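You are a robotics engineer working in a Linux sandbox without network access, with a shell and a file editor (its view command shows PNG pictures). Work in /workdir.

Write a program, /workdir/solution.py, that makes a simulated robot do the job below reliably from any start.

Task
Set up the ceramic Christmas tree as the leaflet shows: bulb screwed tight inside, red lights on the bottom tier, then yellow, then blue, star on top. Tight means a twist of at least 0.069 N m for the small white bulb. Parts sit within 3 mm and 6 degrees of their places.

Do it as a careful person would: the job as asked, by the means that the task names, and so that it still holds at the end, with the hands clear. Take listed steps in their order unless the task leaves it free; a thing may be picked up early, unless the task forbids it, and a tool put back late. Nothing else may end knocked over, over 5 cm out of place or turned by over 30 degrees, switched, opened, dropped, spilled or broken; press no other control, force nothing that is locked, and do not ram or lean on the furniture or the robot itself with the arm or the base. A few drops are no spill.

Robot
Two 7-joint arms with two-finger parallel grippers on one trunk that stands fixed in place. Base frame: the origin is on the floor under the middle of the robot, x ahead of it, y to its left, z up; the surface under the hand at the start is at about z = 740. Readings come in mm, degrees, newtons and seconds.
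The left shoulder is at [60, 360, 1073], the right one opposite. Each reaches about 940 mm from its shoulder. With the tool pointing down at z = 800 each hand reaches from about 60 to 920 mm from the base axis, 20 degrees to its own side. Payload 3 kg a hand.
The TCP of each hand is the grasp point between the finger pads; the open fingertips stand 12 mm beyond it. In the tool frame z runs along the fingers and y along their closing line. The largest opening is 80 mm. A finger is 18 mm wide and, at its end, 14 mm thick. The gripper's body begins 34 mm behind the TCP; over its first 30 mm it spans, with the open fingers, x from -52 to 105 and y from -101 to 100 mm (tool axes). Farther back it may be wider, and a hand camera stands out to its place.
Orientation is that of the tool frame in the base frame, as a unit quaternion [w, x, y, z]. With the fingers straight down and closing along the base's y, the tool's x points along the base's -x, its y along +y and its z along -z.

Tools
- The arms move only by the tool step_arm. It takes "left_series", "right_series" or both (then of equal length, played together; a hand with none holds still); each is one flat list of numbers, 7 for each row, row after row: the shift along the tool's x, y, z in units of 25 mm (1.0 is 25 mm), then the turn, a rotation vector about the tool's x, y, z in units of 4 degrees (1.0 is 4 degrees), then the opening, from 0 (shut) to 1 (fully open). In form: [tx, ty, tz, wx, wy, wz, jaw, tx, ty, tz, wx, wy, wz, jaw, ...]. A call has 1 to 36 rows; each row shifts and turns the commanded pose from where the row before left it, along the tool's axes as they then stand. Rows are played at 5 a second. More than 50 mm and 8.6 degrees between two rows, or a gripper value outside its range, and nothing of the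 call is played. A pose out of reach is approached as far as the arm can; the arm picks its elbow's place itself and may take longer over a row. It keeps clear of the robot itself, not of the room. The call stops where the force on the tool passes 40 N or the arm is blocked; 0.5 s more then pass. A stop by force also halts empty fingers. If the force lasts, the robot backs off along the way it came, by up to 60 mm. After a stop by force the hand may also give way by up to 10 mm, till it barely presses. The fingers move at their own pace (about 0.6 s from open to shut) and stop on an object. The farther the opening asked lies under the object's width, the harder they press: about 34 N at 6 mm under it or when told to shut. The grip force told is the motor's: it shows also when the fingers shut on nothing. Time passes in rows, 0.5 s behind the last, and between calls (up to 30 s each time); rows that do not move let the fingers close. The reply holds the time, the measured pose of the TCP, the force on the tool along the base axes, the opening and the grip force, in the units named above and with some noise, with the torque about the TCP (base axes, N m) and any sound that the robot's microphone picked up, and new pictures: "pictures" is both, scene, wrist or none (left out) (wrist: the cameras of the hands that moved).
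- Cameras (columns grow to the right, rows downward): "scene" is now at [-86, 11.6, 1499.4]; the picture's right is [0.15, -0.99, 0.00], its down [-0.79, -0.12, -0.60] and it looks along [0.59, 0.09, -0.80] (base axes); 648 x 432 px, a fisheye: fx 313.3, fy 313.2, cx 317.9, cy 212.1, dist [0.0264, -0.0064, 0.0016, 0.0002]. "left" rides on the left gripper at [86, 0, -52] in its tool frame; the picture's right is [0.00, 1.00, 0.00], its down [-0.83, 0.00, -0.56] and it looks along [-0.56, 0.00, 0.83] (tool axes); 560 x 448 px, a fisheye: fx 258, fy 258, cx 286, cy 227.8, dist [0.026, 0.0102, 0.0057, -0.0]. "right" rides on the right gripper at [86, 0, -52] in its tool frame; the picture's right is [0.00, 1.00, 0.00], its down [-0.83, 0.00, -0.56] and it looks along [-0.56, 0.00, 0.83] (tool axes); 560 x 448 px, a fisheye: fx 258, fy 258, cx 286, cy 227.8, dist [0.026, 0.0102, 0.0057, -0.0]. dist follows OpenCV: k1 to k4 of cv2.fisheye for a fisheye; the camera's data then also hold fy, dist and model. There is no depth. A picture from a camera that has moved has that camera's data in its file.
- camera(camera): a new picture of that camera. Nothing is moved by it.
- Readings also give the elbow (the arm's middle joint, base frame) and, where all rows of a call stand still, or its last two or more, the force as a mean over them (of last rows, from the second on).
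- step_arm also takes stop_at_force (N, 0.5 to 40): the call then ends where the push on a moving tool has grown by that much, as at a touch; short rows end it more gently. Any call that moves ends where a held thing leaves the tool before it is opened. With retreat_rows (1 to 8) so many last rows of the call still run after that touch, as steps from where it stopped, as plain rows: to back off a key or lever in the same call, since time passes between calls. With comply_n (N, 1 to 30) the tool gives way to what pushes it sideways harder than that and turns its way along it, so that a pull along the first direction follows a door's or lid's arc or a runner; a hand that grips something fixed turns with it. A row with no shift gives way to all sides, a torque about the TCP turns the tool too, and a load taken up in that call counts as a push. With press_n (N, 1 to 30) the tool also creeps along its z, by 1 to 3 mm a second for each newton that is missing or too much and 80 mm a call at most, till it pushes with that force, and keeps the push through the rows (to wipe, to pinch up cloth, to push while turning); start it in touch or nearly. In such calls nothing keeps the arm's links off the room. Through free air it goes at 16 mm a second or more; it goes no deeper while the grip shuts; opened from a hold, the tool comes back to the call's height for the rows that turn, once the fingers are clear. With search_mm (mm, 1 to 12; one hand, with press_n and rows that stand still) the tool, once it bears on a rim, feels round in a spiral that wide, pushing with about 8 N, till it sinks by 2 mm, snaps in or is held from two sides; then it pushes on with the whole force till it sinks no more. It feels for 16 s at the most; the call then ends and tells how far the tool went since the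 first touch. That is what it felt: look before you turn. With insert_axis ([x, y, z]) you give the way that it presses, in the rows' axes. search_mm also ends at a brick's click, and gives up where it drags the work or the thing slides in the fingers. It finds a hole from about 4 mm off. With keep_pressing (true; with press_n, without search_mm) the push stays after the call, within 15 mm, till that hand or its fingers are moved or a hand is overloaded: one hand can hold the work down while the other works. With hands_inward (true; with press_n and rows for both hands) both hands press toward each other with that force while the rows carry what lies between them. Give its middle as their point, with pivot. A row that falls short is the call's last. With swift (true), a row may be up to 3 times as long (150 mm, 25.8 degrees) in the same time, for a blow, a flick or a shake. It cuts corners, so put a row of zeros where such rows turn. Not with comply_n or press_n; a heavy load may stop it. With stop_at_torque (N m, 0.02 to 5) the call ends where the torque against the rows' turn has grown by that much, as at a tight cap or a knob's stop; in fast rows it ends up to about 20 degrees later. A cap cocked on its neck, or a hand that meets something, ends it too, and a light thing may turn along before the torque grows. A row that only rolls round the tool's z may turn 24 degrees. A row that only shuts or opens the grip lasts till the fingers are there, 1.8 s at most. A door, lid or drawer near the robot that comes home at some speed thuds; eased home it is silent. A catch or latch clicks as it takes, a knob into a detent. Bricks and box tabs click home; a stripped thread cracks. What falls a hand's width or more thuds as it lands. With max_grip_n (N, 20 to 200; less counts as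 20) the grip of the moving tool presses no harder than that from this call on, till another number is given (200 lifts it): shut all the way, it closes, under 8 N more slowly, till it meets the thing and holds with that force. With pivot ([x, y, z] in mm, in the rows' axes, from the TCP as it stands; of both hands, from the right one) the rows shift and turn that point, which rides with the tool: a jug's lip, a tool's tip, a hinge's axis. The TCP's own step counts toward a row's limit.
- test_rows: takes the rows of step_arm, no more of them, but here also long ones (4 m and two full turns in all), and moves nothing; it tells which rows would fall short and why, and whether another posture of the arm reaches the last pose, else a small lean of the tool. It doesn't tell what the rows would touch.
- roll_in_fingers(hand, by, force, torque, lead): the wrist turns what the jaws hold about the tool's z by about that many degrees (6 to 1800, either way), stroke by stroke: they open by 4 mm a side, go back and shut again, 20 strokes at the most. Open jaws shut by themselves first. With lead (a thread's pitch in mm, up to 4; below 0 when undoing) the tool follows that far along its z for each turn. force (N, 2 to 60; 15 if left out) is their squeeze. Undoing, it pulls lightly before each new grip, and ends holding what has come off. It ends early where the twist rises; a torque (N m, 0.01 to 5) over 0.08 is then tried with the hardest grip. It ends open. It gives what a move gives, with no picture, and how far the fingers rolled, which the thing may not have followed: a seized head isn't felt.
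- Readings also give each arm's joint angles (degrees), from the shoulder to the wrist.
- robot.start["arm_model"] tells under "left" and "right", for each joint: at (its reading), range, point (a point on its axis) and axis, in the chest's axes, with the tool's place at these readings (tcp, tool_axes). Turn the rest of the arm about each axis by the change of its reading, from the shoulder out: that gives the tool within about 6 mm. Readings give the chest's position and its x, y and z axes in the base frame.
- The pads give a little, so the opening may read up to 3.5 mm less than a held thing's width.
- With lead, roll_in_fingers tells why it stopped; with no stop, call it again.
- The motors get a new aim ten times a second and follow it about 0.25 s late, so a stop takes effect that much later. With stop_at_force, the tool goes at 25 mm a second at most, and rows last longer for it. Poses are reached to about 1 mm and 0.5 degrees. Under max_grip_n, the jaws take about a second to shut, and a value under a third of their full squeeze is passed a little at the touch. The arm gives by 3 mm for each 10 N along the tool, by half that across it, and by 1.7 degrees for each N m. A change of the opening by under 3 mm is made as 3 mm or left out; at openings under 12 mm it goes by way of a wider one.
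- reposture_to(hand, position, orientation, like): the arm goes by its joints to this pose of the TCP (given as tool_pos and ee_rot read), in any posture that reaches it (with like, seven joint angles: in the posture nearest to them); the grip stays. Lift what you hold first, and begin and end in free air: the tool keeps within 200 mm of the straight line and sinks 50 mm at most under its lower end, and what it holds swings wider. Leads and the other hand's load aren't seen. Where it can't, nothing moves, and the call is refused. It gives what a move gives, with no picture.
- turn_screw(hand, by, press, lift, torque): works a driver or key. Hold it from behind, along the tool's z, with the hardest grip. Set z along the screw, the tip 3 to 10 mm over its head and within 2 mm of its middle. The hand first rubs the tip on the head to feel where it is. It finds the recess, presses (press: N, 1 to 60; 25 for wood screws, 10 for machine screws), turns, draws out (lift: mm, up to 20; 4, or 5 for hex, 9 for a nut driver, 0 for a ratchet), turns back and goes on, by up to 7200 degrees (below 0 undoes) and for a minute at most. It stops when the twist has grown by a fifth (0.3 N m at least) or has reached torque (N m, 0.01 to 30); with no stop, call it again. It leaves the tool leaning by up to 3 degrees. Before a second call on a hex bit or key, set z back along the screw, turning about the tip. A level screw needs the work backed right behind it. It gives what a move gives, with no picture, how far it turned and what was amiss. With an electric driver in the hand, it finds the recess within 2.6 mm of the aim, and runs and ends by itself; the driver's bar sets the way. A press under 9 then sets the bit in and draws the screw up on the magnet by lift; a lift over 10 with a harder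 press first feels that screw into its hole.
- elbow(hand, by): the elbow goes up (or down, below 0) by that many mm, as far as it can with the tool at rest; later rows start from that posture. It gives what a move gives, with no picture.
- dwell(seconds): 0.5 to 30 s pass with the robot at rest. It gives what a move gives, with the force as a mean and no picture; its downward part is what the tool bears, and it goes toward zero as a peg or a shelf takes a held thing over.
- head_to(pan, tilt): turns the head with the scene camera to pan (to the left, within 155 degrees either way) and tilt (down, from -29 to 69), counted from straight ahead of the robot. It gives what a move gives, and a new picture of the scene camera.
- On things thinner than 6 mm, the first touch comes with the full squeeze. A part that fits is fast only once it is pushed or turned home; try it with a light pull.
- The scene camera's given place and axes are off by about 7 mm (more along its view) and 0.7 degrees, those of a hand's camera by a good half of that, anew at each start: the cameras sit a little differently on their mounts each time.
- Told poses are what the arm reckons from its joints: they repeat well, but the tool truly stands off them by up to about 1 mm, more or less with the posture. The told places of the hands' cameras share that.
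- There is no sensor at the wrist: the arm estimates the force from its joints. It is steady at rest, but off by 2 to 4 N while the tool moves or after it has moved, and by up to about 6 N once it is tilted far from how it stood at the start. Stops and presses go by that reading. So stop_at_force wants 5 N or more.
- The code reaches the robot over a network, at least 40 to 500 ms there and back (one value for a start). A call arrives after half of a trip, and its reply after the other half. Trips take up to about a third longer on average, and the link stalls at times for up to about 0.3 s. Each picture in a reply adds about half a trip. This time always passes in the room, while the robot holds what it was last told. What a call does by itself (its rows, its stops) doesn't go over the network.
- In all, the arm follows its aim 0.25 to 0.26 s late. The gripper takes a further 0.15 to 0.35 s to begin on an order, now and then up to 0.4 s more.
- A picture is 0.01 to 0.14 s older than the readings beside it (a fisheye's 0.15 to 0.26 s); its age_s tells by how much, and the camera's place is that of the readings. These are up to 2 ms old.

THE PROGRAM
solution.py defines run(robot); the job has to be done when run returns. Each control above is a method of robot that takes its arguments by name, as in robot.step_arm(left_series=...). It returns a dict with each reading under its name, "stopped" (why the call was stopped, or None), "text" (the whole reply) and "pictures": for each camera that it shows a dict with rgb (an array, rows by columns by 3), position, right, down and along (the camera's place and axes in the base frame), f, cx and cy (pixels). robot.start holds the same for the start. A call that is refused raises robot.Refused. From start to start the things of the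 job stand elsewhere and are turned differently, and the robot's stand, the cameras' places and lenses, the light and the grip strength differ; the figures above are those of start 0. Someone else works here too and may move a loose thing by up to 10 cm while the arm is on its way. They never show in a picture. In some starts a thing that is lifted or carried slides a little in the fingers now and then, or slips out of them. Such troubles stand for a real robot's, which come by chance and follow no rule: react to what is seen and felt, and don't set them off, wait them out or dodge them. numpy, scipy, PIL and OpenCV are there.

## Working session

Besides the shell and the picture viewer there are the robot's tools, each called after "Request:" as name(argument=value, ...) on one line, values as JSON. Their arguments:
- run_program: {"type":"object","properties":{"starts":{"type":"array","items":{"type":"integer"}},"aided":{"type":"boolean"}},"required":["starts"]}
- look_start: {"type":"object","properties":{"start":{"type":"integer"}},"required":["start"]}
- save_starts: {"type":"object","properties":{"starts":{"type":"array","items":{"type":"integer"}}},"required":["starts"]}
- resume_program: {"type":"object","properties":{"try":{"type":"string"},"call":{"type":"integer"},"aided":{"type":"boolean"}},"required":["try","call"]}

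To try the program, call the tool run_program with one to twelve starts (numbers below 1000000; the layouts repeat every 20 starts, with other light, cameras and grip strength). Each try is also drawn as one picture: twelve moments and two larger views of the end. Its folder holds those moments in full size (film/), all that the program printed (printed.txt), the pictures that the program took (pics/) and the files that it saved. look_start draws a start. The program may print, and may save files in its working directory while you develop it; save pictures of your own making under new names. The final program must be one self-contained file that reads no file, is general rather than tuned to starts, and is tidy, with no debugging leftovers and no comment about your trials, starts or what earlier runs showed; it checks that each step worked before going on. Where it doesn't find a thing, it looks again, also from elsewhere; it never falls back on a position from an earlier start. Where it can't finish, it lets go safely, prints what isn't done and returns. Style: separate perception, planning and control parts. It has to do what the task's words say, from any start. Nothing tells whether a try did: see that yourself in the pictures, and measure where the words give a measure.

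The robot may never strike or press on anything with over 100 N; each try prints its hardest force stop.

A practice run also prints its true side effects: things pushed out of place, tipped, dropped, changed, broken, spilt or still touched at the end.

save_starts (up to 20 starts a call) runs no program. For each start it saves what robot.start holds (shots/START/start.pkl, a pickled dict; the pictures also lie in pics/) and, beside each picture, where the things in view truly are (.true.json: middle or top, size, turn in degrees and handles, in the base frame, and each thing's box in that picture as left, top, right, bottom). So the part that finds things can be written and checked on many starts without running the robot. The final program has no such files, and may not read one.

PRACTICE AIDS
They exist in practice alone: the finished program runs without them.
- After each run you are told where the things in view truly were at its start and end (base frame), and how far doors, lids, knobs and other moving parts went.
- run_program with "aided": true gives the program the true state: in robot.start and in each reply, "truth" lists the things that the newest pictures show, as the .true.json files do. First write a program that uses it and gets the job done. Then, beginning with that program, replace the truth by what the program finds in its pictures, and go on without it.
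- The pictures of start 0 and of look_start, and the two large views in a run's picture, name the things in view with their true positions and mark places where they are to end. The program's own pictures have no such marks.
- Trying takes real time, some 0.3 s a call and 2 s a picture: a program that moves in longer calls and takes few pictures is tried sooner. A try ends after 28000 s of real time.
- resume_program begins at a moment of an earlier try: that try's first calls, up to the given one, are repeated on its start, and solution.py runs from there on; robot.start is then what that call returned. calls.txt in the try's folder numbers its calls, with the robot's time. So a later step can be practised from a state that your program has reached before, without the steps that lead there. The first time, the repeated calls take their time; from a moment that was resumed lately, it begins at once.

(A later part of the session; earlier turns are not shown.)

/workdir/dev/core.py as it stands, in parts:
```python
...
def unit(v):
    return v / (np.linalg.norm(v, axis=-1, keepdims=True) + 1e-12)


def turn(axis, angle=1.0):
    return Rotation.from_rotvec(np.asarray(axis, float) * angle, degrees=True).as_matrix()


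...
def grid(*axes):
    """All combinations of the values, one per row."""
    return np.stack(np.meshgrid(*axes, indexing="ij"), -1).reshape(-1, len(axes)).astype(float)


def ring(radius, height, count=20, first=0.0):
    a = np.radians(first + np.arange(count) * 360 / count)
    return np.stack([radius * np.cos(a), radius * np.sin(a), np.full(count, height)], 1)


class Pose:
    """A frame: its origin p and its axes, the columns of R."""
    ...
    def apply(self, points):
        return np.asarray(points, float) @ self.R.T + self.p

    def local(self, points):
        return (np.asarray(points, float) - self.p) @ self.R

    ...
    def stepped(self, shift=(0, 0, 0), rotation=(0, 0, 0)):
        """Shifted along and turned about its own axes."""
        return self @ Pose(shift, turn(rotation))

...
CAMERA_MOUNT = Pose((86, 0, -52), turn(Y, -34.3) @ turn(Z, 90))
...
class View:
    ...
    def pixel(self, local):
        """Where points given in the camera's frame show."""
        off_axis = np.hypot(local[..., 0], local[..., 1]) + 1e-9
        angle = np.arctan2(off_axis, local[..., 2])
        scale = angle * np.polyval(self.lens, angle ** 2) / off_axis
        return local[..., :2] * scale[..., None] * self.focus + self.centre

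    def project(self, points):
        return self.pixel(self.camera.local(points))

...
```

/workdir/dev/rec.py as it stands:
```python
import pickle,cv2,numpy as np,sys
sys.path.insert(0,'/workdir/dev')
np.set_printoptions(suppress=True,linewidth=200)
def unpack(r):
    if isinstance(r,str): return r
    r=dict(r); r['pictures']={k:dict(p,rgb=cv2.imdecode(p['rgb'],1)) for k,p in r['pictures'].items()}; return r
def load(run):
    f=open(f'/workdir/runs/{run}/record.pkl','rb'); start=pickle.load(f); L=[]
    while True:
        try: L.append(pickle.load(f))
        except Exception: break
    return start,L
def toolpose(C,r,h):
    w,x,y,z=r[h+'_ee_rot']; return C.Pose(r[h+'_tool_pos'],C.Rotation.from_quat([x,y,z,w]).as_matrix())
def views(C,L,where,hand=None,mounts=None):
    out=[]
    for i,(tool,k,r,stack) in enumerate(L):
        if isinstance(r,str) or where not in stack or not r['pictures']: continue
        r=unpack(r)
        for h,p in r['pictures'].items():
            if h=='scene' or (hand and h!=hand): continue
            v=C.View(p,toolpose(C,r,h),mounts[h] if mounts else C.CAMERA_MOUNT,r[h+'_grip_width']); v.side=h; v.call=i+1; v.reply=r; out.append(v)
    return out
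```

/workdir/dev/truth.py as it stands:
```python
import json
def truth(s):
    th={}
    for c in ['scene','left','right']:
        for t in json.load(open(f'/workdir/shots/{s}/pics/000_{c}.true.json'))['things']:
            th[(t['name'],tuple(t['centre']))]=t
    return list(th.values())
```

View /workdir/dev/a.png

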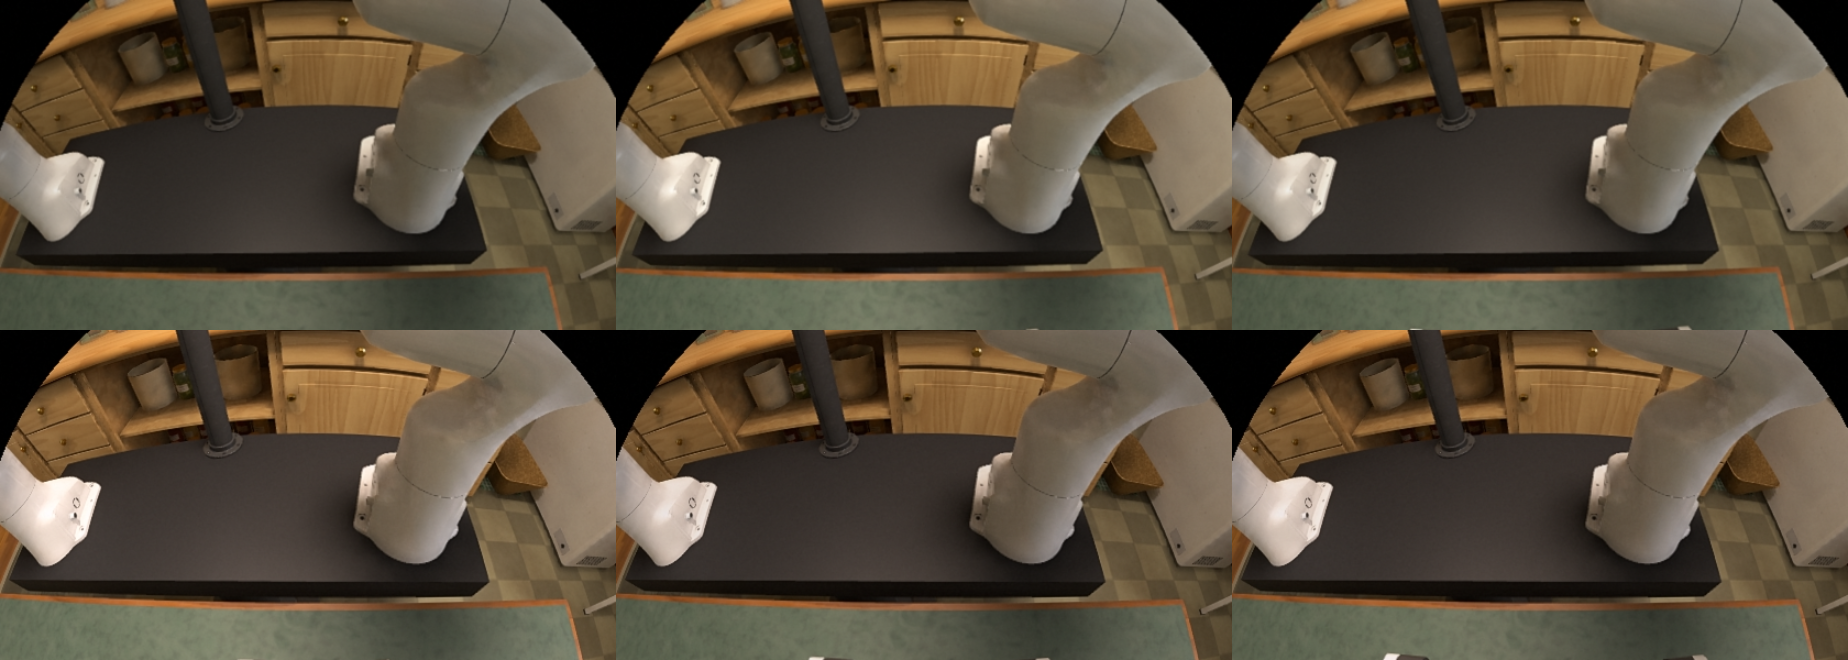

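```bash
cd /workdir/dev; cat > v1.py <<'E'
from rec import *; import core as C
cal=pickle.load(open('cal2.pkl','rb'))
ims=[]
for run,h in [('014_start20','left'),('015_start23','right')]:
    st,L=load(run)
    V=views(C,L,'calib',h)
    for v in (V[0],V[2]):
        ims.append(cv2.resize(v.rgb[278:,20:540],None,fx=2.4,fy=2.4,interpolation=cv2.INTER_CUBIC))
cv2.imwrite('a.png',np.vstack(ims)[...,::-1])
E
python3 v1.py
```

```text
(no output)
```

View /workdir/dev/a.png

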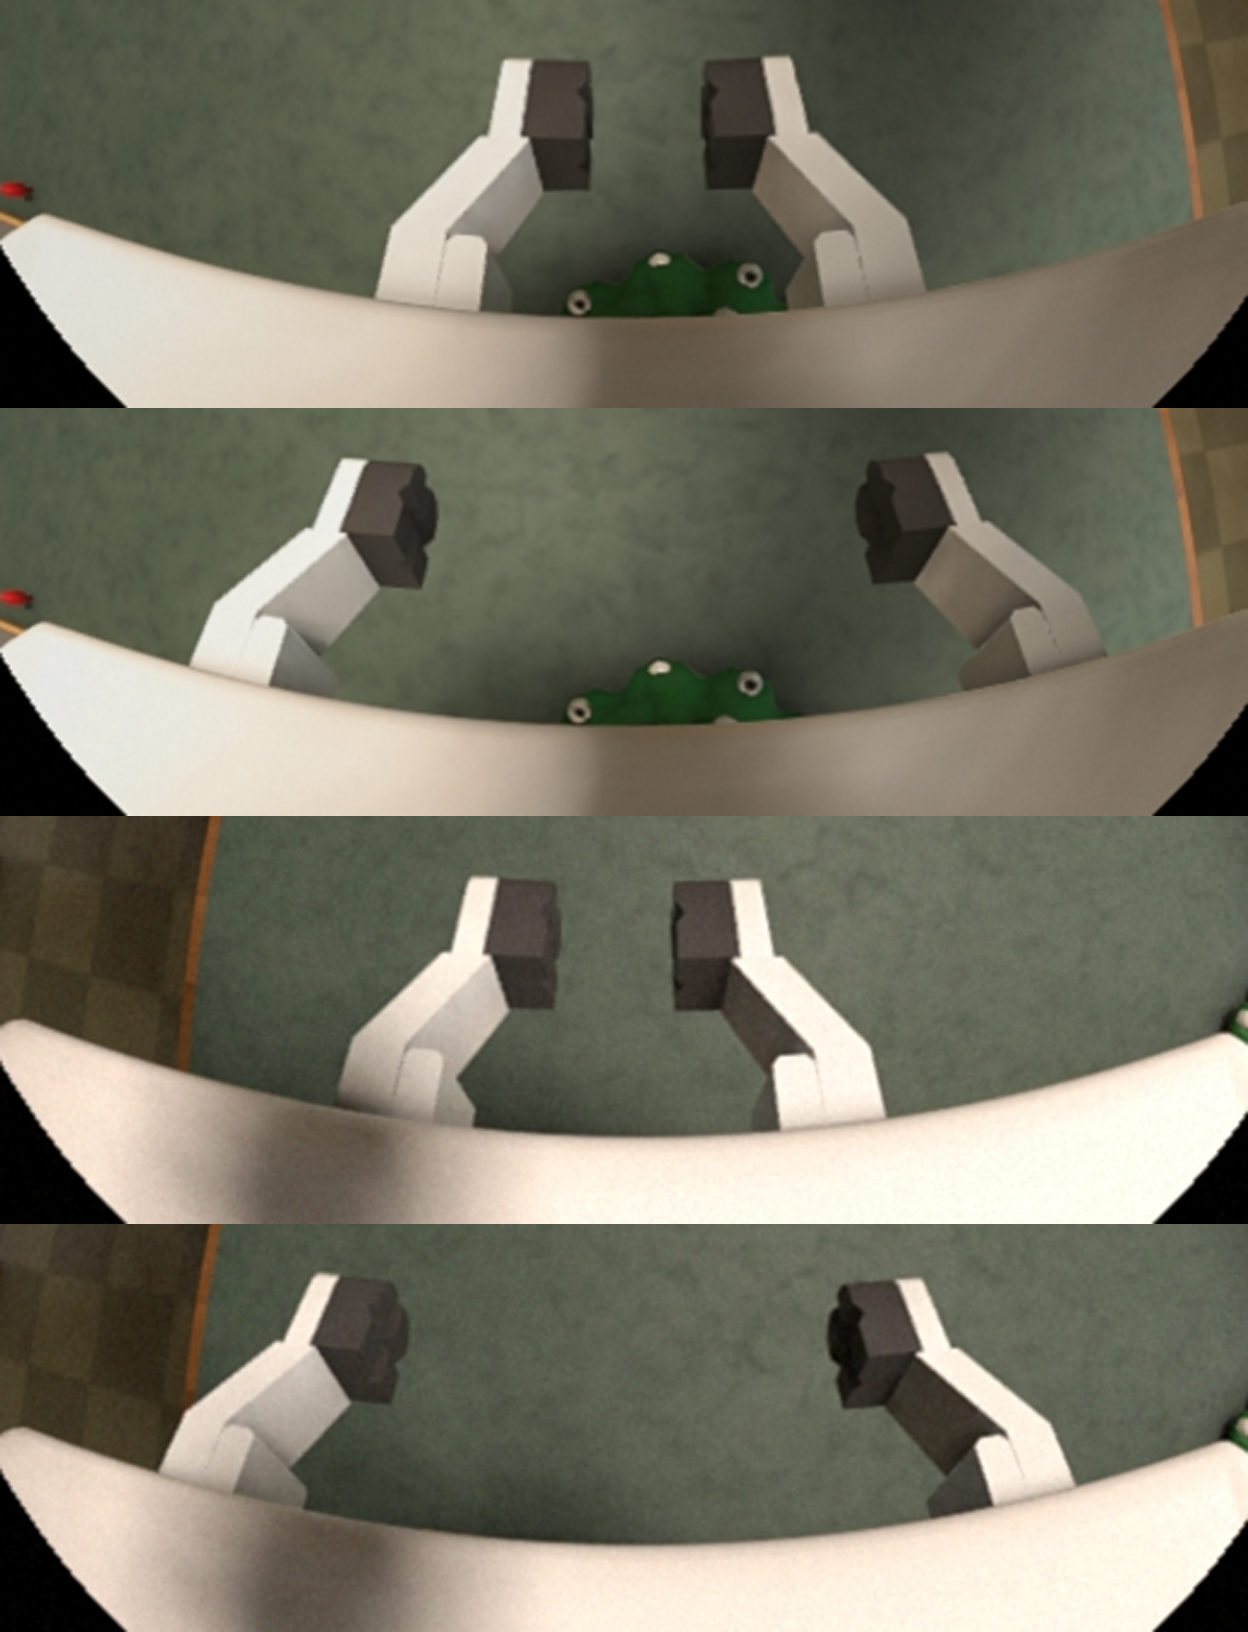

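```bash
cd /workdir/dev; cat > fing2.py <<'E'
from rec import *; import core as C
from core import ndimage as ni,least_squares
cal=pickle.load(open('cal2.pkl','rb'))
keys=list(cal); D={}
for run in sorted({k[0] for k in keys}):
    st,L=load(run)
    for h in('left','right'):
        D[run,h]=views(C,L,'calib',h)
        for v in D[run,h]: v.g=cv2.GaussianBlur(v.rgb[...,0].astype(np.float32)**0.5,(0,0),0.7)
def edges(m):
    x1,y1,y2,zt,x4,ys0,ys1,x5,yu,xb,zb,xh,zh=m
    return [((x1,y1,-4),(x1,y1,7),(0,1,0),1,6),((x1,y2,-4),(x1,y2,7),(0,-1,0),1,6),((x1,11,zt),(x1,12.7,zt),(0,0,-1),1,3),
            ((x4,ys0,-9),(x4,ys1,-19),(0,-1,0),1,6),((x5,yu,-24),(x5,yu,-29),(0,-1,0),1,4),((xb,2,zb),(xb,7,zb),(-1,0,0),1,3),
            ((xh,4,zh),(xh,85,zh),(0,0,-1),0,14)]
M0=np.array([9,9.2,14.2,10,9,17.5,24.5,9,26,-9,-5.8,9,-33.])
def pts(m,w):
    P=[];N=[];T=[];I=[]
    for e,(a,b,nn,mv,n) in enumerate(edges(m)):
        for sg in(1,-1):
            t=np.linspace(0,1,n)[:,None]; X=np.array(a)*(1-t)+np.array(b)*t+[0,mv*w/2,0]; f=np.array([1,sg,1])
            P.append(X*f); N.append(np.tile(np.array(nn)*f,(n,1))); T.append(np.tile((np.array(b)-a)*f,(n,1))); I+=[e]*n
    return np.vstack(P),np.vstack(N),np.vstack(T),np.array(I)
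def proj(v,d,X): return v.pixel(C.CAMERA_MOUNT.stepped(d[:3],d[3:6]).local(X))
def measure(v,m,d,r):
    P,N,T,I=pts(m,v.opening); u=proj(v,d,P); t=C.unit(proj(v,d,P+T*.01)-u); n=np.c_[-t[:,1],t[:,0]]; n*=np.sign(((proj(v,d,P+N*.1)-u)*n).sum(1))[:,None]
    s=np.arange(-r,r+.01,.25); Q=u[:,None]+s[None,:,None]*n[:,None]
    val=ni.map_coordinates(v.g,[Q[...,1],Q[...,0]],order=3); g=ni.gaussian_filter1d(np.gradient(val,axis=1),2,axis=1)
    k=np.clip(g.argmax(1),1,len(s)-2); i=np.arange(len(k)); a,b,cc=g[i,k-1],g[i,k],g[i,k+1]
    off=s[k]+0.25*np.clip(0.5*(a-cc)/(a-2*b+cc-1e-9),-1,1)
    return u+off[:,None]*n,n,b>0.08,I
d0=np.array([cal[k][0] for k in keys]); ds=np.c_[d0,np.zeros(len(d0))]; m=M0.copy()
sd=np.array([np.sqrt(np.diag(cal[k][2])+np.array([.2,.2,.3,.03,.03,.03])**2) for k in keys])
def res1(k,o,d,m):
    return np.concatenate([(((proj(v,d,pts(m,v.opening)[0])-u)*n).sum(1)-d[6])*ok/0.4 for v,(u,n,ok,I) in zip(D[k],o)])
for r in (6,4,3,2):
    obs=[[measure(v,m,d,r) for v in D[k]] for k,d in zip(keys,ds)]
    nm=len(m)
    def res(x):
        m=x[:nm]; d=x[nm:].reshape(-1,7)
        return np.concatenate([res1(k,obs[i],d[i],m) for i,k in enumerate(keys)]+[((d[:,:6]-d0)/sd).ravel(),d[:,6]/0.2,(m-M0)/3])
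    n1=len(res1(keys[0],obs[0],ds[0],m)); N=len(keys)
    from scipy.sparse import lil_matrix
    x=np.r_[m,ds.ravel()]
    for it in range(4):
        f=res(x); J=np.zeros((len(f),len(x)))
        for j in range(nm): e=x.copy(); e[j]+=1e-3; J[:,j]=(res(e)-f)/1e-3
        for j in range(7):
            e=x.copy(); e[nm+j::7]+=1e-3; df=(res(e)-f)/1e-3
            for i in range(N):
                rows=list(range(i*n1,(i+1)*n1))+list(range(N*n1+6*i,N*n1+6*i+6))+[N*n1+6*N+i]
                J[rows,nm+7*i+j]=df[rows]
        w=1/(1+f**2)**.5; w[N*n1:]=1
        x=x-np.linalg.lstsq(J*w[:,None],f*w,rcond=None)[0]
    m=x[:nm]; ds=x[nm:].reshape(-1,7); print(r,np.median(abs(f))*.4,m.round(2),flush=True)
F=f[:N*n1].reshape(N,3,-1)*.4; I=obs[0][0][3]
for e in range(7): print(e,F[:,:,I==e].mean((0,1)).round(2),F[:,:,I==e].std().round(2))
E=[]
for i,k in enumerate(keys):
    r=least_squares(lambda d:np.r_[res1(k,obs[i],d,m),d/[3,3,5,.3,.3,.3,.2]],ds[i],loss='soft_l1'); E.append(r.x[:6]-d0[i])
    print(k[0][-2:],k[1][0],r.x.round(2),'diff',E[-1].round(2))
print(np.std(E,0).round(2),np.std(d0,0).round(2))
pickle.dump((m,dict(zip(keys,ds))),open('fing2.pkl','wb'))
E
time python3 fing2.py
```

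```text
6 0.14148133426676401 [  8.69   9.25  14.38   9.6    9.55  16.9   23.44  10.25  25.27  -8.37  -5.9   14.02 -34.55]
4 0.13434535892813923 [  8.71   9.26  14.37   9.52   9.51  16.93  23.47  10.28  25.27  -7.99  -6.17  14.35 -34.73]
3 0.12880441643980015 [  8.71   9.27  14.38   9.49   9.51  16.92  23.46  10.29  25.27  -7.94  -6.23  14.59 -34.82]
2 0.12542301318689936 [  8.71   9.26  14.38   9.5    9.51  16.93  23.46  10.29  25.28  -8.13  -6.13  14.34 -34.77]
0 [-0.11 -0.07 -0.04  0.02  0.08  0.14 -0.02 -0.01  0.01  0.    0.    0.01] 0.16
1 [ 0.08  0.06 -0.01  0.   -0.08 -0.13  0.05  0.02  0.01  0.   -0.01 -0.04] 0.2
2 [-0.01 -0.03 -0.06  0.02  0.02  0.  ] 0.21
3 [-0.03 -0.03 -0.03 -0.02 -0.02  0.    0.01 -0.    0.    0.    0.    0.01] 0.18
4 [ 0.03  0.03  0.03  0.06 -0.03 -0.04 -0.05 -0.06] 0.17
5 [ 0.14 -0.   -0.1   0.11 -0.05 -0.14] 0.21
6 [ 0.22  0.11  0.05 -0.21 -0.29 -0.37 -0.25 -0.04 -0.26 -0.36 -0.15 -0.09 -0.1  -0.14  0.3   0.13  0.16  0.06 -0.03  0.02 -0.18 -0.11 -0.41 -0.63 -0.04 -0.06 -0.1  -0.1 ] 0.74
20 l [-1.13 -0.65 -5.1  -0.16  0.04  0.46 -0.09] diff [-0.63 -0.23  0.65 -0.03  0.1   0.06]
20 r [-1.58 -1.5  -4.94 -0.05 -0.25 -0.1   0.08] diff [-0.58  0.54 -0.81  0.05 -0.   -0.04]
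21 l [ 0.75 -0.2   2.14  0.41 -0.35 -0.25  0.01] diff [-0.11  0.51 -0.35  0.13 -0.16  0.04]
21 r [-1.86  1.11  2.22  0.47  0.21  0.35  0.04] diff [-1.19 -0.93  2.78  0.32  0.19  0.08]
22 l [-3.   -2.31  0.47 -0.12  0.26 -0.36 -0.07] diff [-0.31 -0.19  0.16 -0.15 -0.02  0.  ]
22 r [ 0.19  4.86  4.71  0.11 -0.02 -0.28 -0.01] diff [-1.72  1.53  0.37 -0.12  0.15 -0.07]
23 l [-0.21  4.83  9.04  0.19  0.32 -0.32 -0.28] diff [-0.44  0.42 -0.22  0.06  0.12 -0.01]
23 r [ 4.14 -0.63 -5.67  0.41  0.03 -0.13  0.05] diff [-0.36  0.02 -0.3  -0.04  0.04 -0.05]
26 l [-5.17  1.26 -5.26  0.05  0.23  0.34 -0.06] diff [-0.08  0.09 -0.06  0.03  0.04 -0.07]
26 r [-2.44  2.11 -2.62  0.14 -0.13 -0.51  0.24] diff [-0.75  0.73 -1.79 -0.08  0.08 -0.13]
30 l [ 1.93  3.47  0.01  0.01 -0.14 -0.07  0.01] diff [-0.17  0.05 -0.52  0.01  0.06 -0.04]
30 r [ 1.12  1.21 -8.78  0.01 -0.24  0.04 -0.11] diff [-0.75  2.02 -0.99  0.35  0.08 -0.12]
31 l [ 3.11  1.06 -2.19  0.12 -0.1   0.23  0.11] diff [-0.42  0.35  0.04  0.03  0.03 -0.02]
31 r [ 2.8   2.43  9.06  0.14 -0.23  0.08 -0.04] diff [-0.48  0.14  0.34 -0.   -0.01 -0.06]
32 l [-2.42  1.    6.87  0.21 -0.09 -0.09 -0.25] diff [-0.56 -0.4  -0.09 -0.04  0.09 -0.05]
32 r [ 3.26  0.26 -2.66 -0.17 -0.08 -0.04  0.09] diff [ 1.4  -1.43 -1.84 -0.09 -0.3  -0.08]
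33 l [-0.06  1.01 -4.67  0.43  0.39 -0.11 -0.  ] diff [ 0.31 -0.28 -0.45 -0.2  -0.15  0.19]
33 r [-4.73  1.39  1.68  0.36 -0.17  0.06  0.03] diff [ 0.14 -0.69  0.34  0.43  0.12 -0.13]
34 l [ 2.13  0.85 -1.71  0.1   0.17  0.17 -0.12] diff [-0.23  0.15 -0.24  0.02 -0.02  0.  ]
34 r [-3.74  0.    0.3  -0.53  0.26  0.11 -0.05] diff [-0.23 -1.24  1.41 -0.08 -0.07  0.06]
36 l [ 2.62  2.24  5.06  0.08  0.09  0.28 -0.25] diff [-0.57 -0.34 -0.53 -0.12 -0.02  0.03]
36 r [ 0.6  -1.   -6.37  0.17  0.09 -0.19 -0.04] diff [-2.83 -1.49  4.38 -0.25  0.12  0.13]
37 l [ 0.47 -2.93  2.48 -0.22 -0.26 -0.22 -0.14] diff [-0.37 -0.02 -0.22 -0.19  0.16  0.02]
37 r [ 0.05 -0.19  2.46 -0.33 -0.67 -0.3  -0.07] diff [-0.07 -0.96  1.71 -0.05 -0.22  0.11]
[0.74 0.82 1.31 0.17 0.12 0.08] [2.6  1.78 4.93 0.24 0.25 0.25]
real	0m17.754s
user	0m19.549s
sys	0m0.284s
```

```bash
cd /workdir/dev; cat > v1.py <<'E'
from rec import *; import core as C
ims=[]
run=sys.argv[1]
st,L=load(run)
V=views(C,L,'survey')
I=[v.rgb[::-1,::-1] for v in V]
while len(I)<9: I.append(I[0]*0)
cv2.imwrite('a.png',np.vstack([np.hstack(I[k:k+3]) for k in (0,3,6)])[...,::-1])
for v in V: print(v.side,v.camera.p.round())
E
python3 v1.py 015_start26
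```

```text
left [ 440.  400. 1135.]
left [ 620.  390. 1135.]
left [ 590.  131. 1135.]
left [ 430.  109. 1135.]
right [ 440. -400. 1135.]
right [ 620. -390. 1135.]
right [ 590. -130. 1135.]
right [ 430. -111. 1135.]
```

View /workdir/dev/a.png

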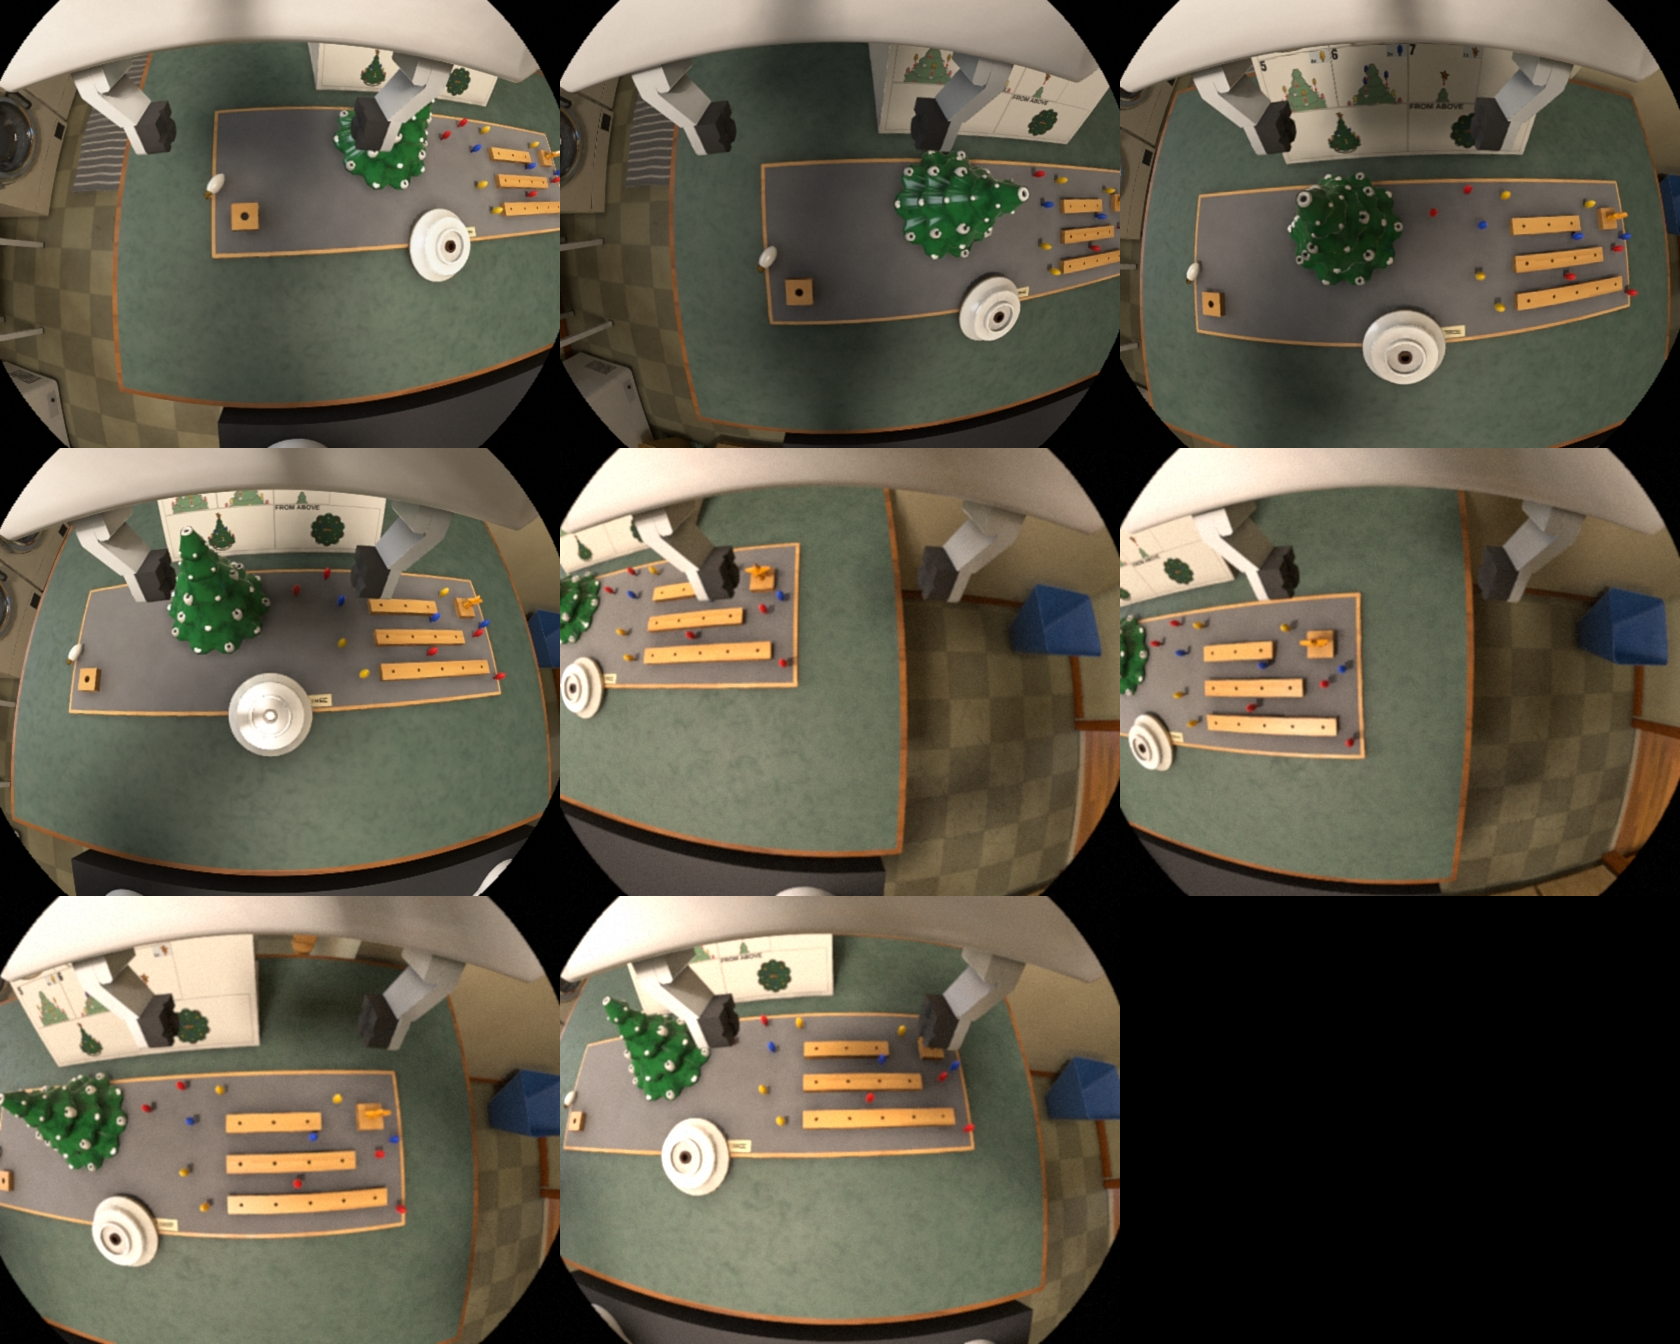

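```bash
cd /workdir/dev; python3 - <<'E'
from truth import truth
for t in truth(6): print({k:v for k,v in t.items() if k not in('box',)})
E
ls /workdir/runs; ls /workdir/runs/010_start0 /workdir/runs/010_start0/pics 2>/dev/null | head -40
```

```text
{'name': 'tree base', 'centre': [458.0, 112.0, 770.0], 'size': [124.0, 124.0, 42.0], 'yaw': -79.0, 'tilt': 8, 'foot_top_z': [739.0, 801.0]}
{'name': 'ceramic tree', 'centre': [645.0, 201.0, 842.0], 'size': [173.0, 176.0, 187.0], 'yaw': 1.0, 'tilt': 0, 'foot_top_z': [749.0, 936.0]}
{'name': 'red peg light', 'centre': [597.0, -292.0, 766.0], 'size': [12.0, 12.0, 34.0], 'yaw': 85.0, 'tilt': 0, 'foot_top_z': [749.0, 782.0]}
{'name': 'red peg light', 'centre': [701.0, 12.0, 766.0], 'size': [12.0, 12.0, 34.0], 'yaw': 146.0, 'tilt': 0, 'foot_top_z': [749.0, 782.0]}
{'name': 'red peg light', 'centre': [665.0, 68.0, 766.0], 'size': [12.0, 12.0, 34.0], 'yaw': 21.0, 'tilt': 0, 'foot_top_z': [749.0, 782.0]}
{'name': 'red peg light', 'centre': [557.0, -167.0, 766.0], 'size': [12.0, 12.0, 34.0], 'yaw': 80.0, 'tilt': 0, 'foot_top_z': [749.0, 782.0]}
{'name': 'red peg light', 'centre': [511.0, -329.0, 766.0], 'size': [12.0, 12.0, 34.0], 'yaw': 166.0, 'tilt': 0, 'foot_top_z': [749.0, 782.0]}
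{'name': 'yellow peg light', 'centre': [520.0, -33.0, 766.0], 'size': [12.0, 12.0, 34.0], 'yaw': -97.0, 'tilt': 0, 'foot_top_z': [749.0, 782.0]}
{'name': 'yellow peg light', 'centre': [570.0, -2.0, 766.0], 'size': [12.0, 12.0, 34.0], 'yaw': 13.0, 'tilt': 0, 'foot_top_z': [749.0, 782.0]}
{'name': 'yellow peg light', 'centre': [681.0, -228.0, 766.0], 'size': [12.0, 12.0, 34.0], 'yaw': 100.0, 'tilt': 0, 'foot_top_z': [749.0, 782.0]}
{'name': 'yellow peg light', 'centre': [693.0, -52.0, 766.0], 'size': [12.0, 12.0, 34.0], 'yaw': 166.0, 'tilt': 0, 'foot_top_z': [749.0, 782.0]}
{'name': 'blue peg light', 'centre': [624.0, -190.0, 766.0], 'size': [12.0, 12.0, 34.0], 'yaw': 4.0, 'tilt': 0, 'foot_top_z': [749.0, 782.0]}
{'name': 'blue peg light', 'centre': [619.0, -318.0, 766.0], 'size': [12.0, 12.0, 34.0], 'yaw': -105.0, 'tilt': 0, 'foot_top_z': [749.0, 782.0]}
{'name': 'blue peg light', 'centre': [646.0, -8.0, 766.0], 'size': [12.0, 12.0, 34.0], 'yaw': 95.0, 'tilt': 0, 'foot_top_z': [749.0, 782.0]}
{'name': 'orange star', 'centre': [656.0, -282.0, 780.0], 'size': [40.0, 10.0, 56.0], 'yaw': -88.0, 'tilt': 0, 'foot_top_z': [752.0, 808.0]}
{'name': 'small white bulb', 'centre': [560.0, 488.0, 759.0], 'size': [21.0, 21.0, 47.0], 'yaw': 56.0, 'tilt': 90, 'foot_top_z': [746.0, 772.0]}
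002_start1
003_start0
004_start0
005_start0
006_start0
007_start0
008_start0
009_start0
010_start0
011_start0
012_start0
013_start0
013_start11
013_start14
013_start17
013_start6
014_start20
014_start21
015_start22
015_start23
015_start26
015_start30
015_start31
015_start32
015_start33
015_start34
015_start36
015_start37
/workdir/runs/010_start0:
calls.txt
film
film.png
pics
printed.txt
shots.pkl
solution.py

/workdir/runs/010_start0/pics:
107_left.json
107_left.png
112_right.json
112_right.png
114_right.json
114_right.png
116_right.json
116_right.png
120_right.json
120_right.png
122_right.json
122_right.png
124_right.json
124_right.png
127_right.json
127_right.png
129_right.json
129_right.png
131_right.json
131_right.png
133_right.json
133_right.png
135_right.json
135_right.png
139_left.json
139_left.png
```

```bash
cd /workdir/dev; cat >> rec.py <<'E'
import glob,json
from truth import truth
RUNS=sorted(p.split('/')[-1] for p in glob.glob('/workdir/runs/01[45]_start*'))
def short(n):
    for k in('red','yellow','blue','star','bulb','base','tree'):
        if k in n: return k
    return n
def mounts_of(C,run):
    m,ds=pickle.load(open('/workdir/dev/fing2.pkl','rb'))
    return {h:C.CAMERA_MOUNT.stepped(ds[run,h][:3],ds[run,h][3:6]) for h in('left','right')}
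def stnum(run): return int(run.split('start')[1])
E
cat > col1.py <<'E'
from rec import *; import core as C
from core import Pose,ndimage as ni
import matplotlib; matplotlib.use('Agg'); import matplotlib.pyplot as plt
S={}
for run in RUNS:
    st,L=load(run); T=truth(stnum(run)%20); V=views(C,L,'survey',None,mounts_of(C,run))
    star=[t for t in T if 'star' in t['name']][0]
    tray=Pose((*star['centre'][:2],752),C.turn(C.Z,star['yaw']+90))@Pose((-50,360,-3))
    P=[]
    for t in T:
        n=short(t['name']); c=np.array(t['centre'])
        if n in C.COLOURS and t['tilt']==0: P+=[(n,c+(0,0,d)) for d in(0,5)]
        if n=='star': P+=[(n,c+(0,0,d)) for d in(2,7,12)]
        if n=='bulb': P+=[(n,c)]
        if n=='base': P+=[(n,c+C.ring(40,13,6)[k]) for k in range(6)]
        if n=='tree': P+=[(n,c+C.ring(30,0,6)[k]) for k in range(6)]
    P+=[('wood',tray.apply((x,y,14))) for x in(45,-15,-75) for y in(-185,-235)]+[('felt',tray.apply((x,y,0))) for x in(-100,100) for y in(-100,390)]+[('table',np.array((330,y,740))) for y in(-300,0,300)]
    for v in V:
        for n,p in P:
            u=v.project(p)
            if np.linalg.norm(u-v.centre)<200 and u[1]<290 and u[1]>0: S.setdefault(n,[]).append(v.rgb[int(round(u[1])),int(round(u[0]))])
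fig,ax=plt.subplots(1,2,figsize=(18,9))
cols=dict(red='r',yellow='y',blue='b',star='orange',bulb='m',base='c',tree='g',wood='brown',felt='gray',table='lime')
for n,a in S.items():
    a=np.array(a,float); l=np.log(a+8); j=np.random.normal(0,.005,(len(a),2))
    ax[0].scatter(l[:,0]-l[:,1],l[:,2]-l[:,1],s=4,c=cols[n],label=n); ax[1].scatter(a.max(1),l[:,2]-l[:,1],s=4,c=cols[n])
ax[0].legend(); ax[0].grid(); ax[1].grid(); plt.tight_layout(); plt.savefig('a.png',dpi=90)
E
python3 col1.py
```

```text
Traceback (most recent call last):
  File "/workdir/dev/col1.py", line 3, in <module>
    import matplotlib; matplotlib.use('Agg'); import matplotlib.pyplot as plt
    ^^^^^^^^^^^^^^^^^
ModuleNotFoundError: No module named 'matplotlib'
```

View /workdir/dev/a.png

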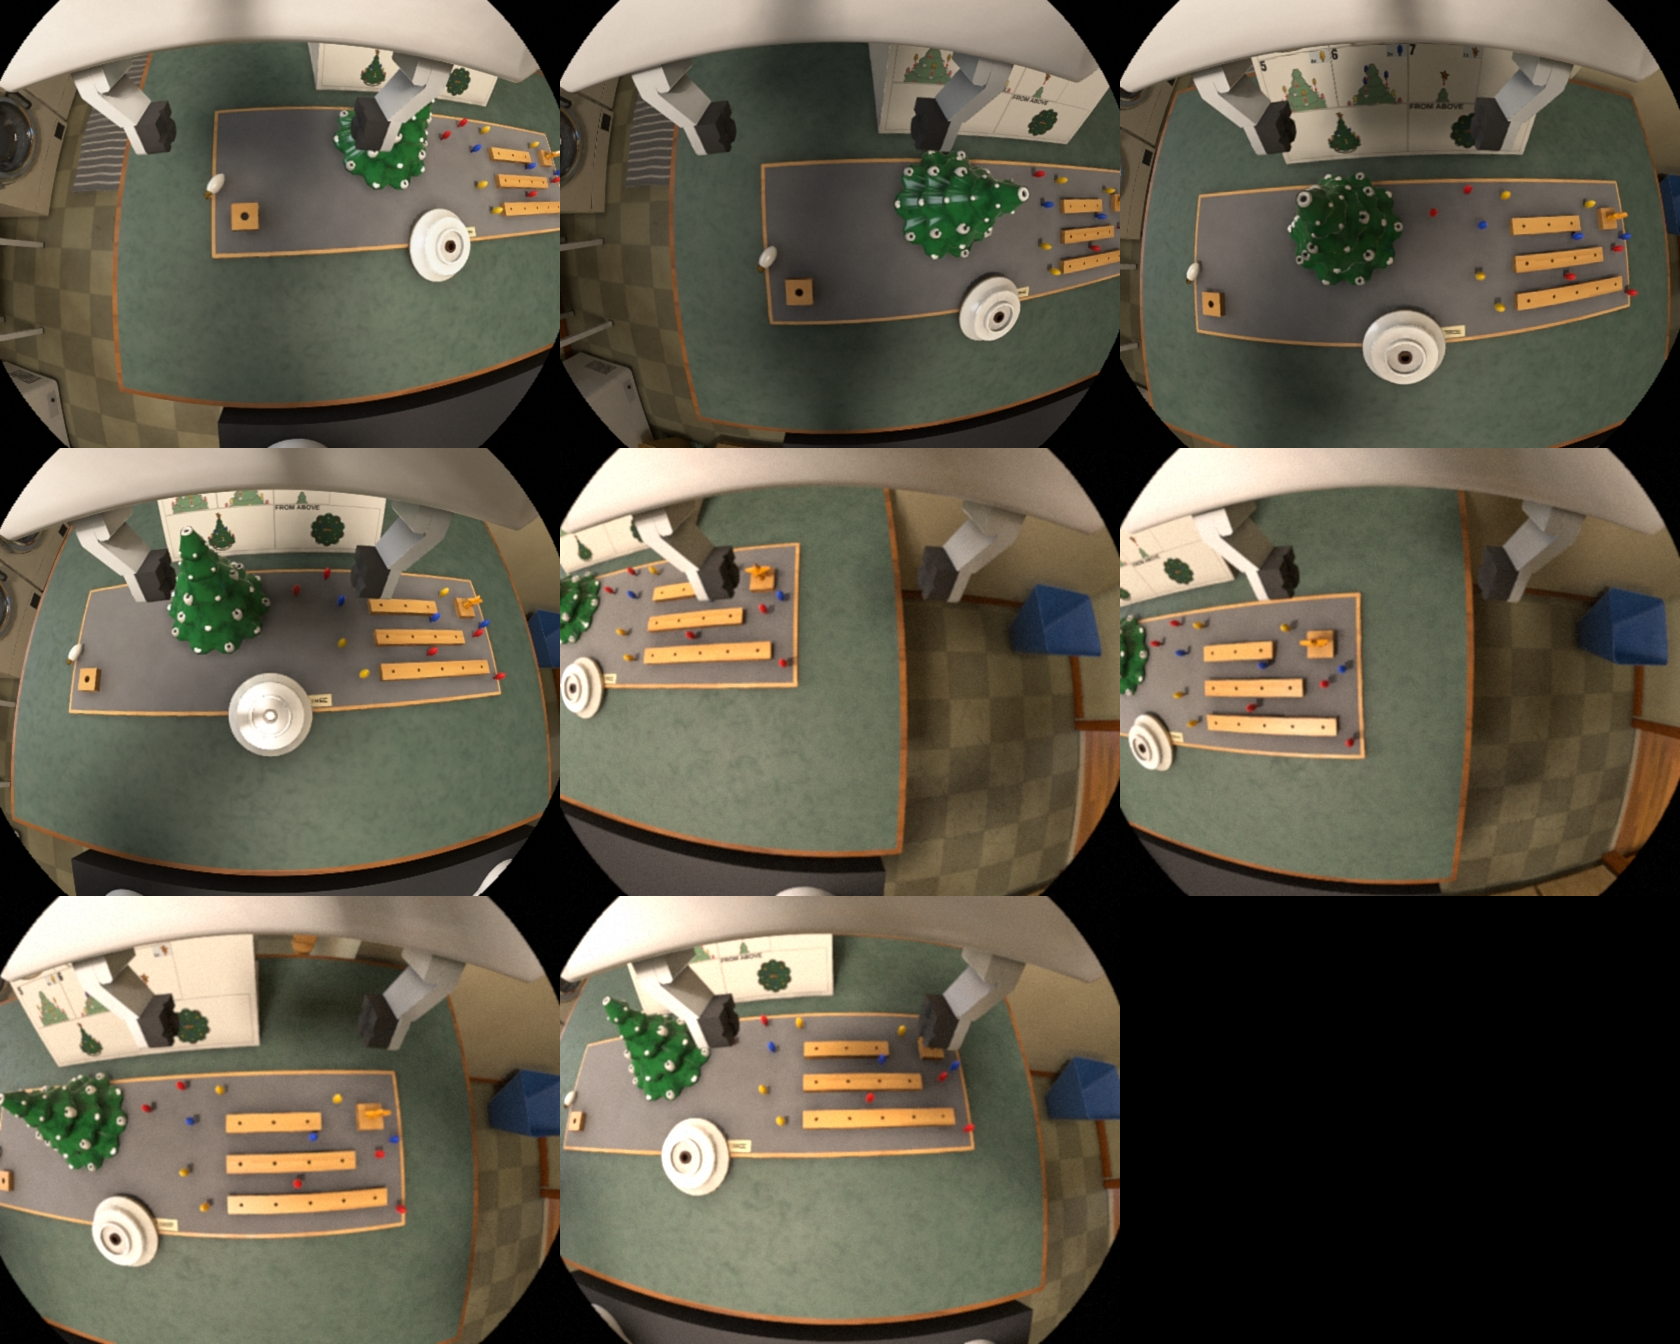

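```bash
cd /workdir/dev; python3 - <<'E'
s=open('col1.py').read()
s=s.replace("import matplotlib; matplotlib.use('Agg'); import matplotlib.pyplot as plt\n","")
s=s[:s.index("fig,ax=")]+'''
cols=dict(red=(255,0,0),yellow=(200,200,0),blue=(0,0,255),star=(255,130,0),bulb=(255,0,255),base=(0,200,200),tree=(0,130,0),wood=(120,60,20),felt=(100,100,100),table=(0,255,0))
im=np.full((700,1400,3),255,np.uint8)
fx=lambda u:int((u+1.5)*170); fy=lambda v:int((1.7-v)*150)
for k in np.arange(-3,3,.5):
    cv2.line(im,(fx(k),0),(fx(k),700),(220,)*3); cv2.line(im,(0,fy(k)),(1400,fy(k)),(220,)*3); cv2.putText(im,str(k),(fx(k),690),0,.4,(0,0,0)); cv2.putText(im,str(k),(0,fy(k)),0,.4,(0,0,0))
for n,a in S.items():
    a=np.array(a,float); l=np.log(a+8)
    for u,v,m in zip(l[:,0]-l[:,1],l[:,2]-l[:,1],a.max(1)):
        cv2.circle(im,(fx(u),fy(v)),1,cols[n],-1); cv2.circle(im,(int(850+2*m),fy(v)),1,cols[n],-1)
cv2.imwrite('a.png',im[...,::-1])
'''
open('col1.py','w').write(s)
E
python3 col1.py
```

```text
(no output)
```

View /workdir/dev/a.png

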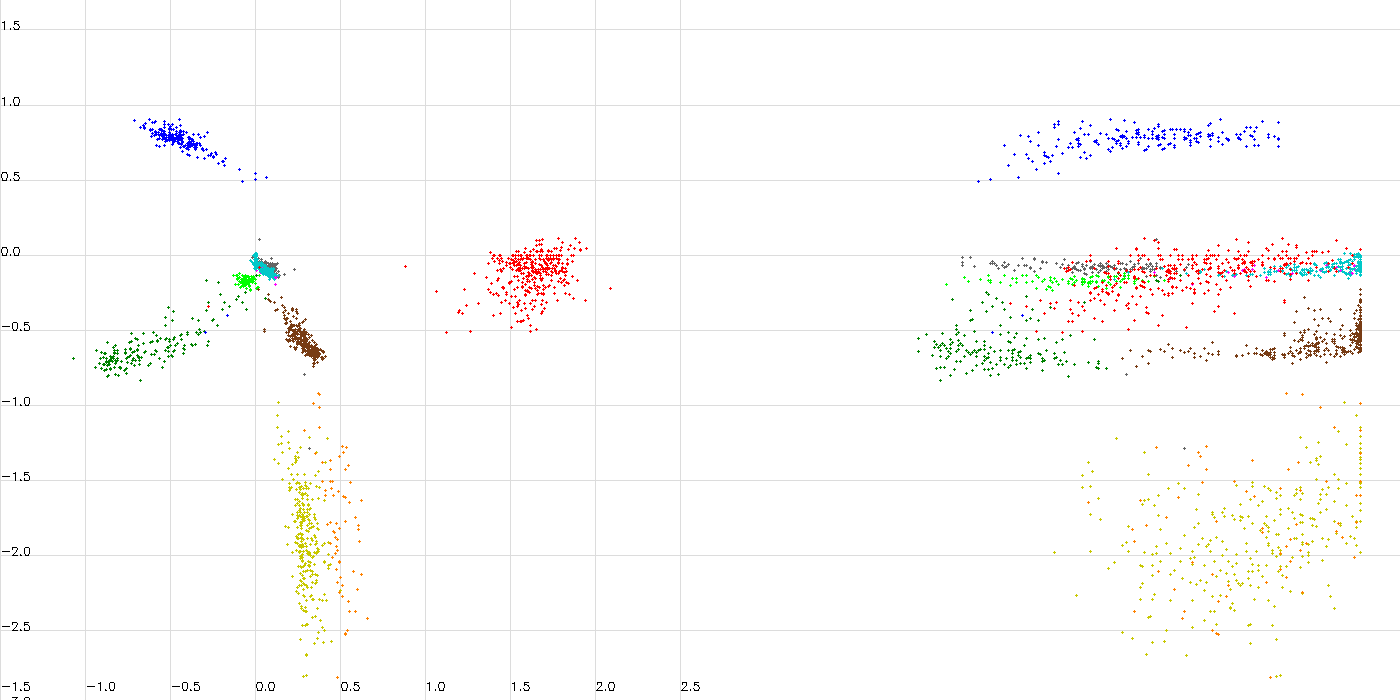

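```bash
cd /workdir; for r in 008 009 010 011 012; do echo $r $(ls runs/${r}_start0/pics | grep png | tr '\n' ' '); done; python3 - <<'E'
import cv2,numpy as np,glob
F=sorted(glob.glob('/workdir/runs/010_start0/pics/*right.png'))[:6]
I=[cv2.imread(f)[::-1,::-1] for f in F]
cv2.imwrite('/workdir/dev/a.png',np.vstack([np.hstack(I[:3]),np.hstack(I[3:6])]))
E
```

```text
008 074_right.png 077_right.png 080_right.png 083_right.png 086_right.png 087_right.png 088_right.png 089_right.png 090_right.png 092_right.png 093_right.png 094_right.png
009 075_right.png 079_right.png 085_left.png 087_left.png 090_right.png 094_right.png 097_right.png 100_right.png 103_right.png 105_right.png 106_left.png
010 107_left.png 112_right.png 114_right.png 116_right.png 120_right.png 122_right.png 124_right.png 127_right.png 129_right.png 131_right.png 133_right.png 135_right.png 139_left.png
011 141_left.png 144_right.png 149_right.png 153_right.png 158_right.png 162_right.png 167_right.png 171_right.png 176_right.png 180_right.png 185_right.png 189_right.png 193_right.png 198_right.png 200_right.png 201_right.png 202_right.png 203_right.png 204_right.png 206_right.png 207_right.png 208_right.png 210_right.png 212_right.png 213_left.png
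012 000_left.png 000_right.png 000_scene.png
```

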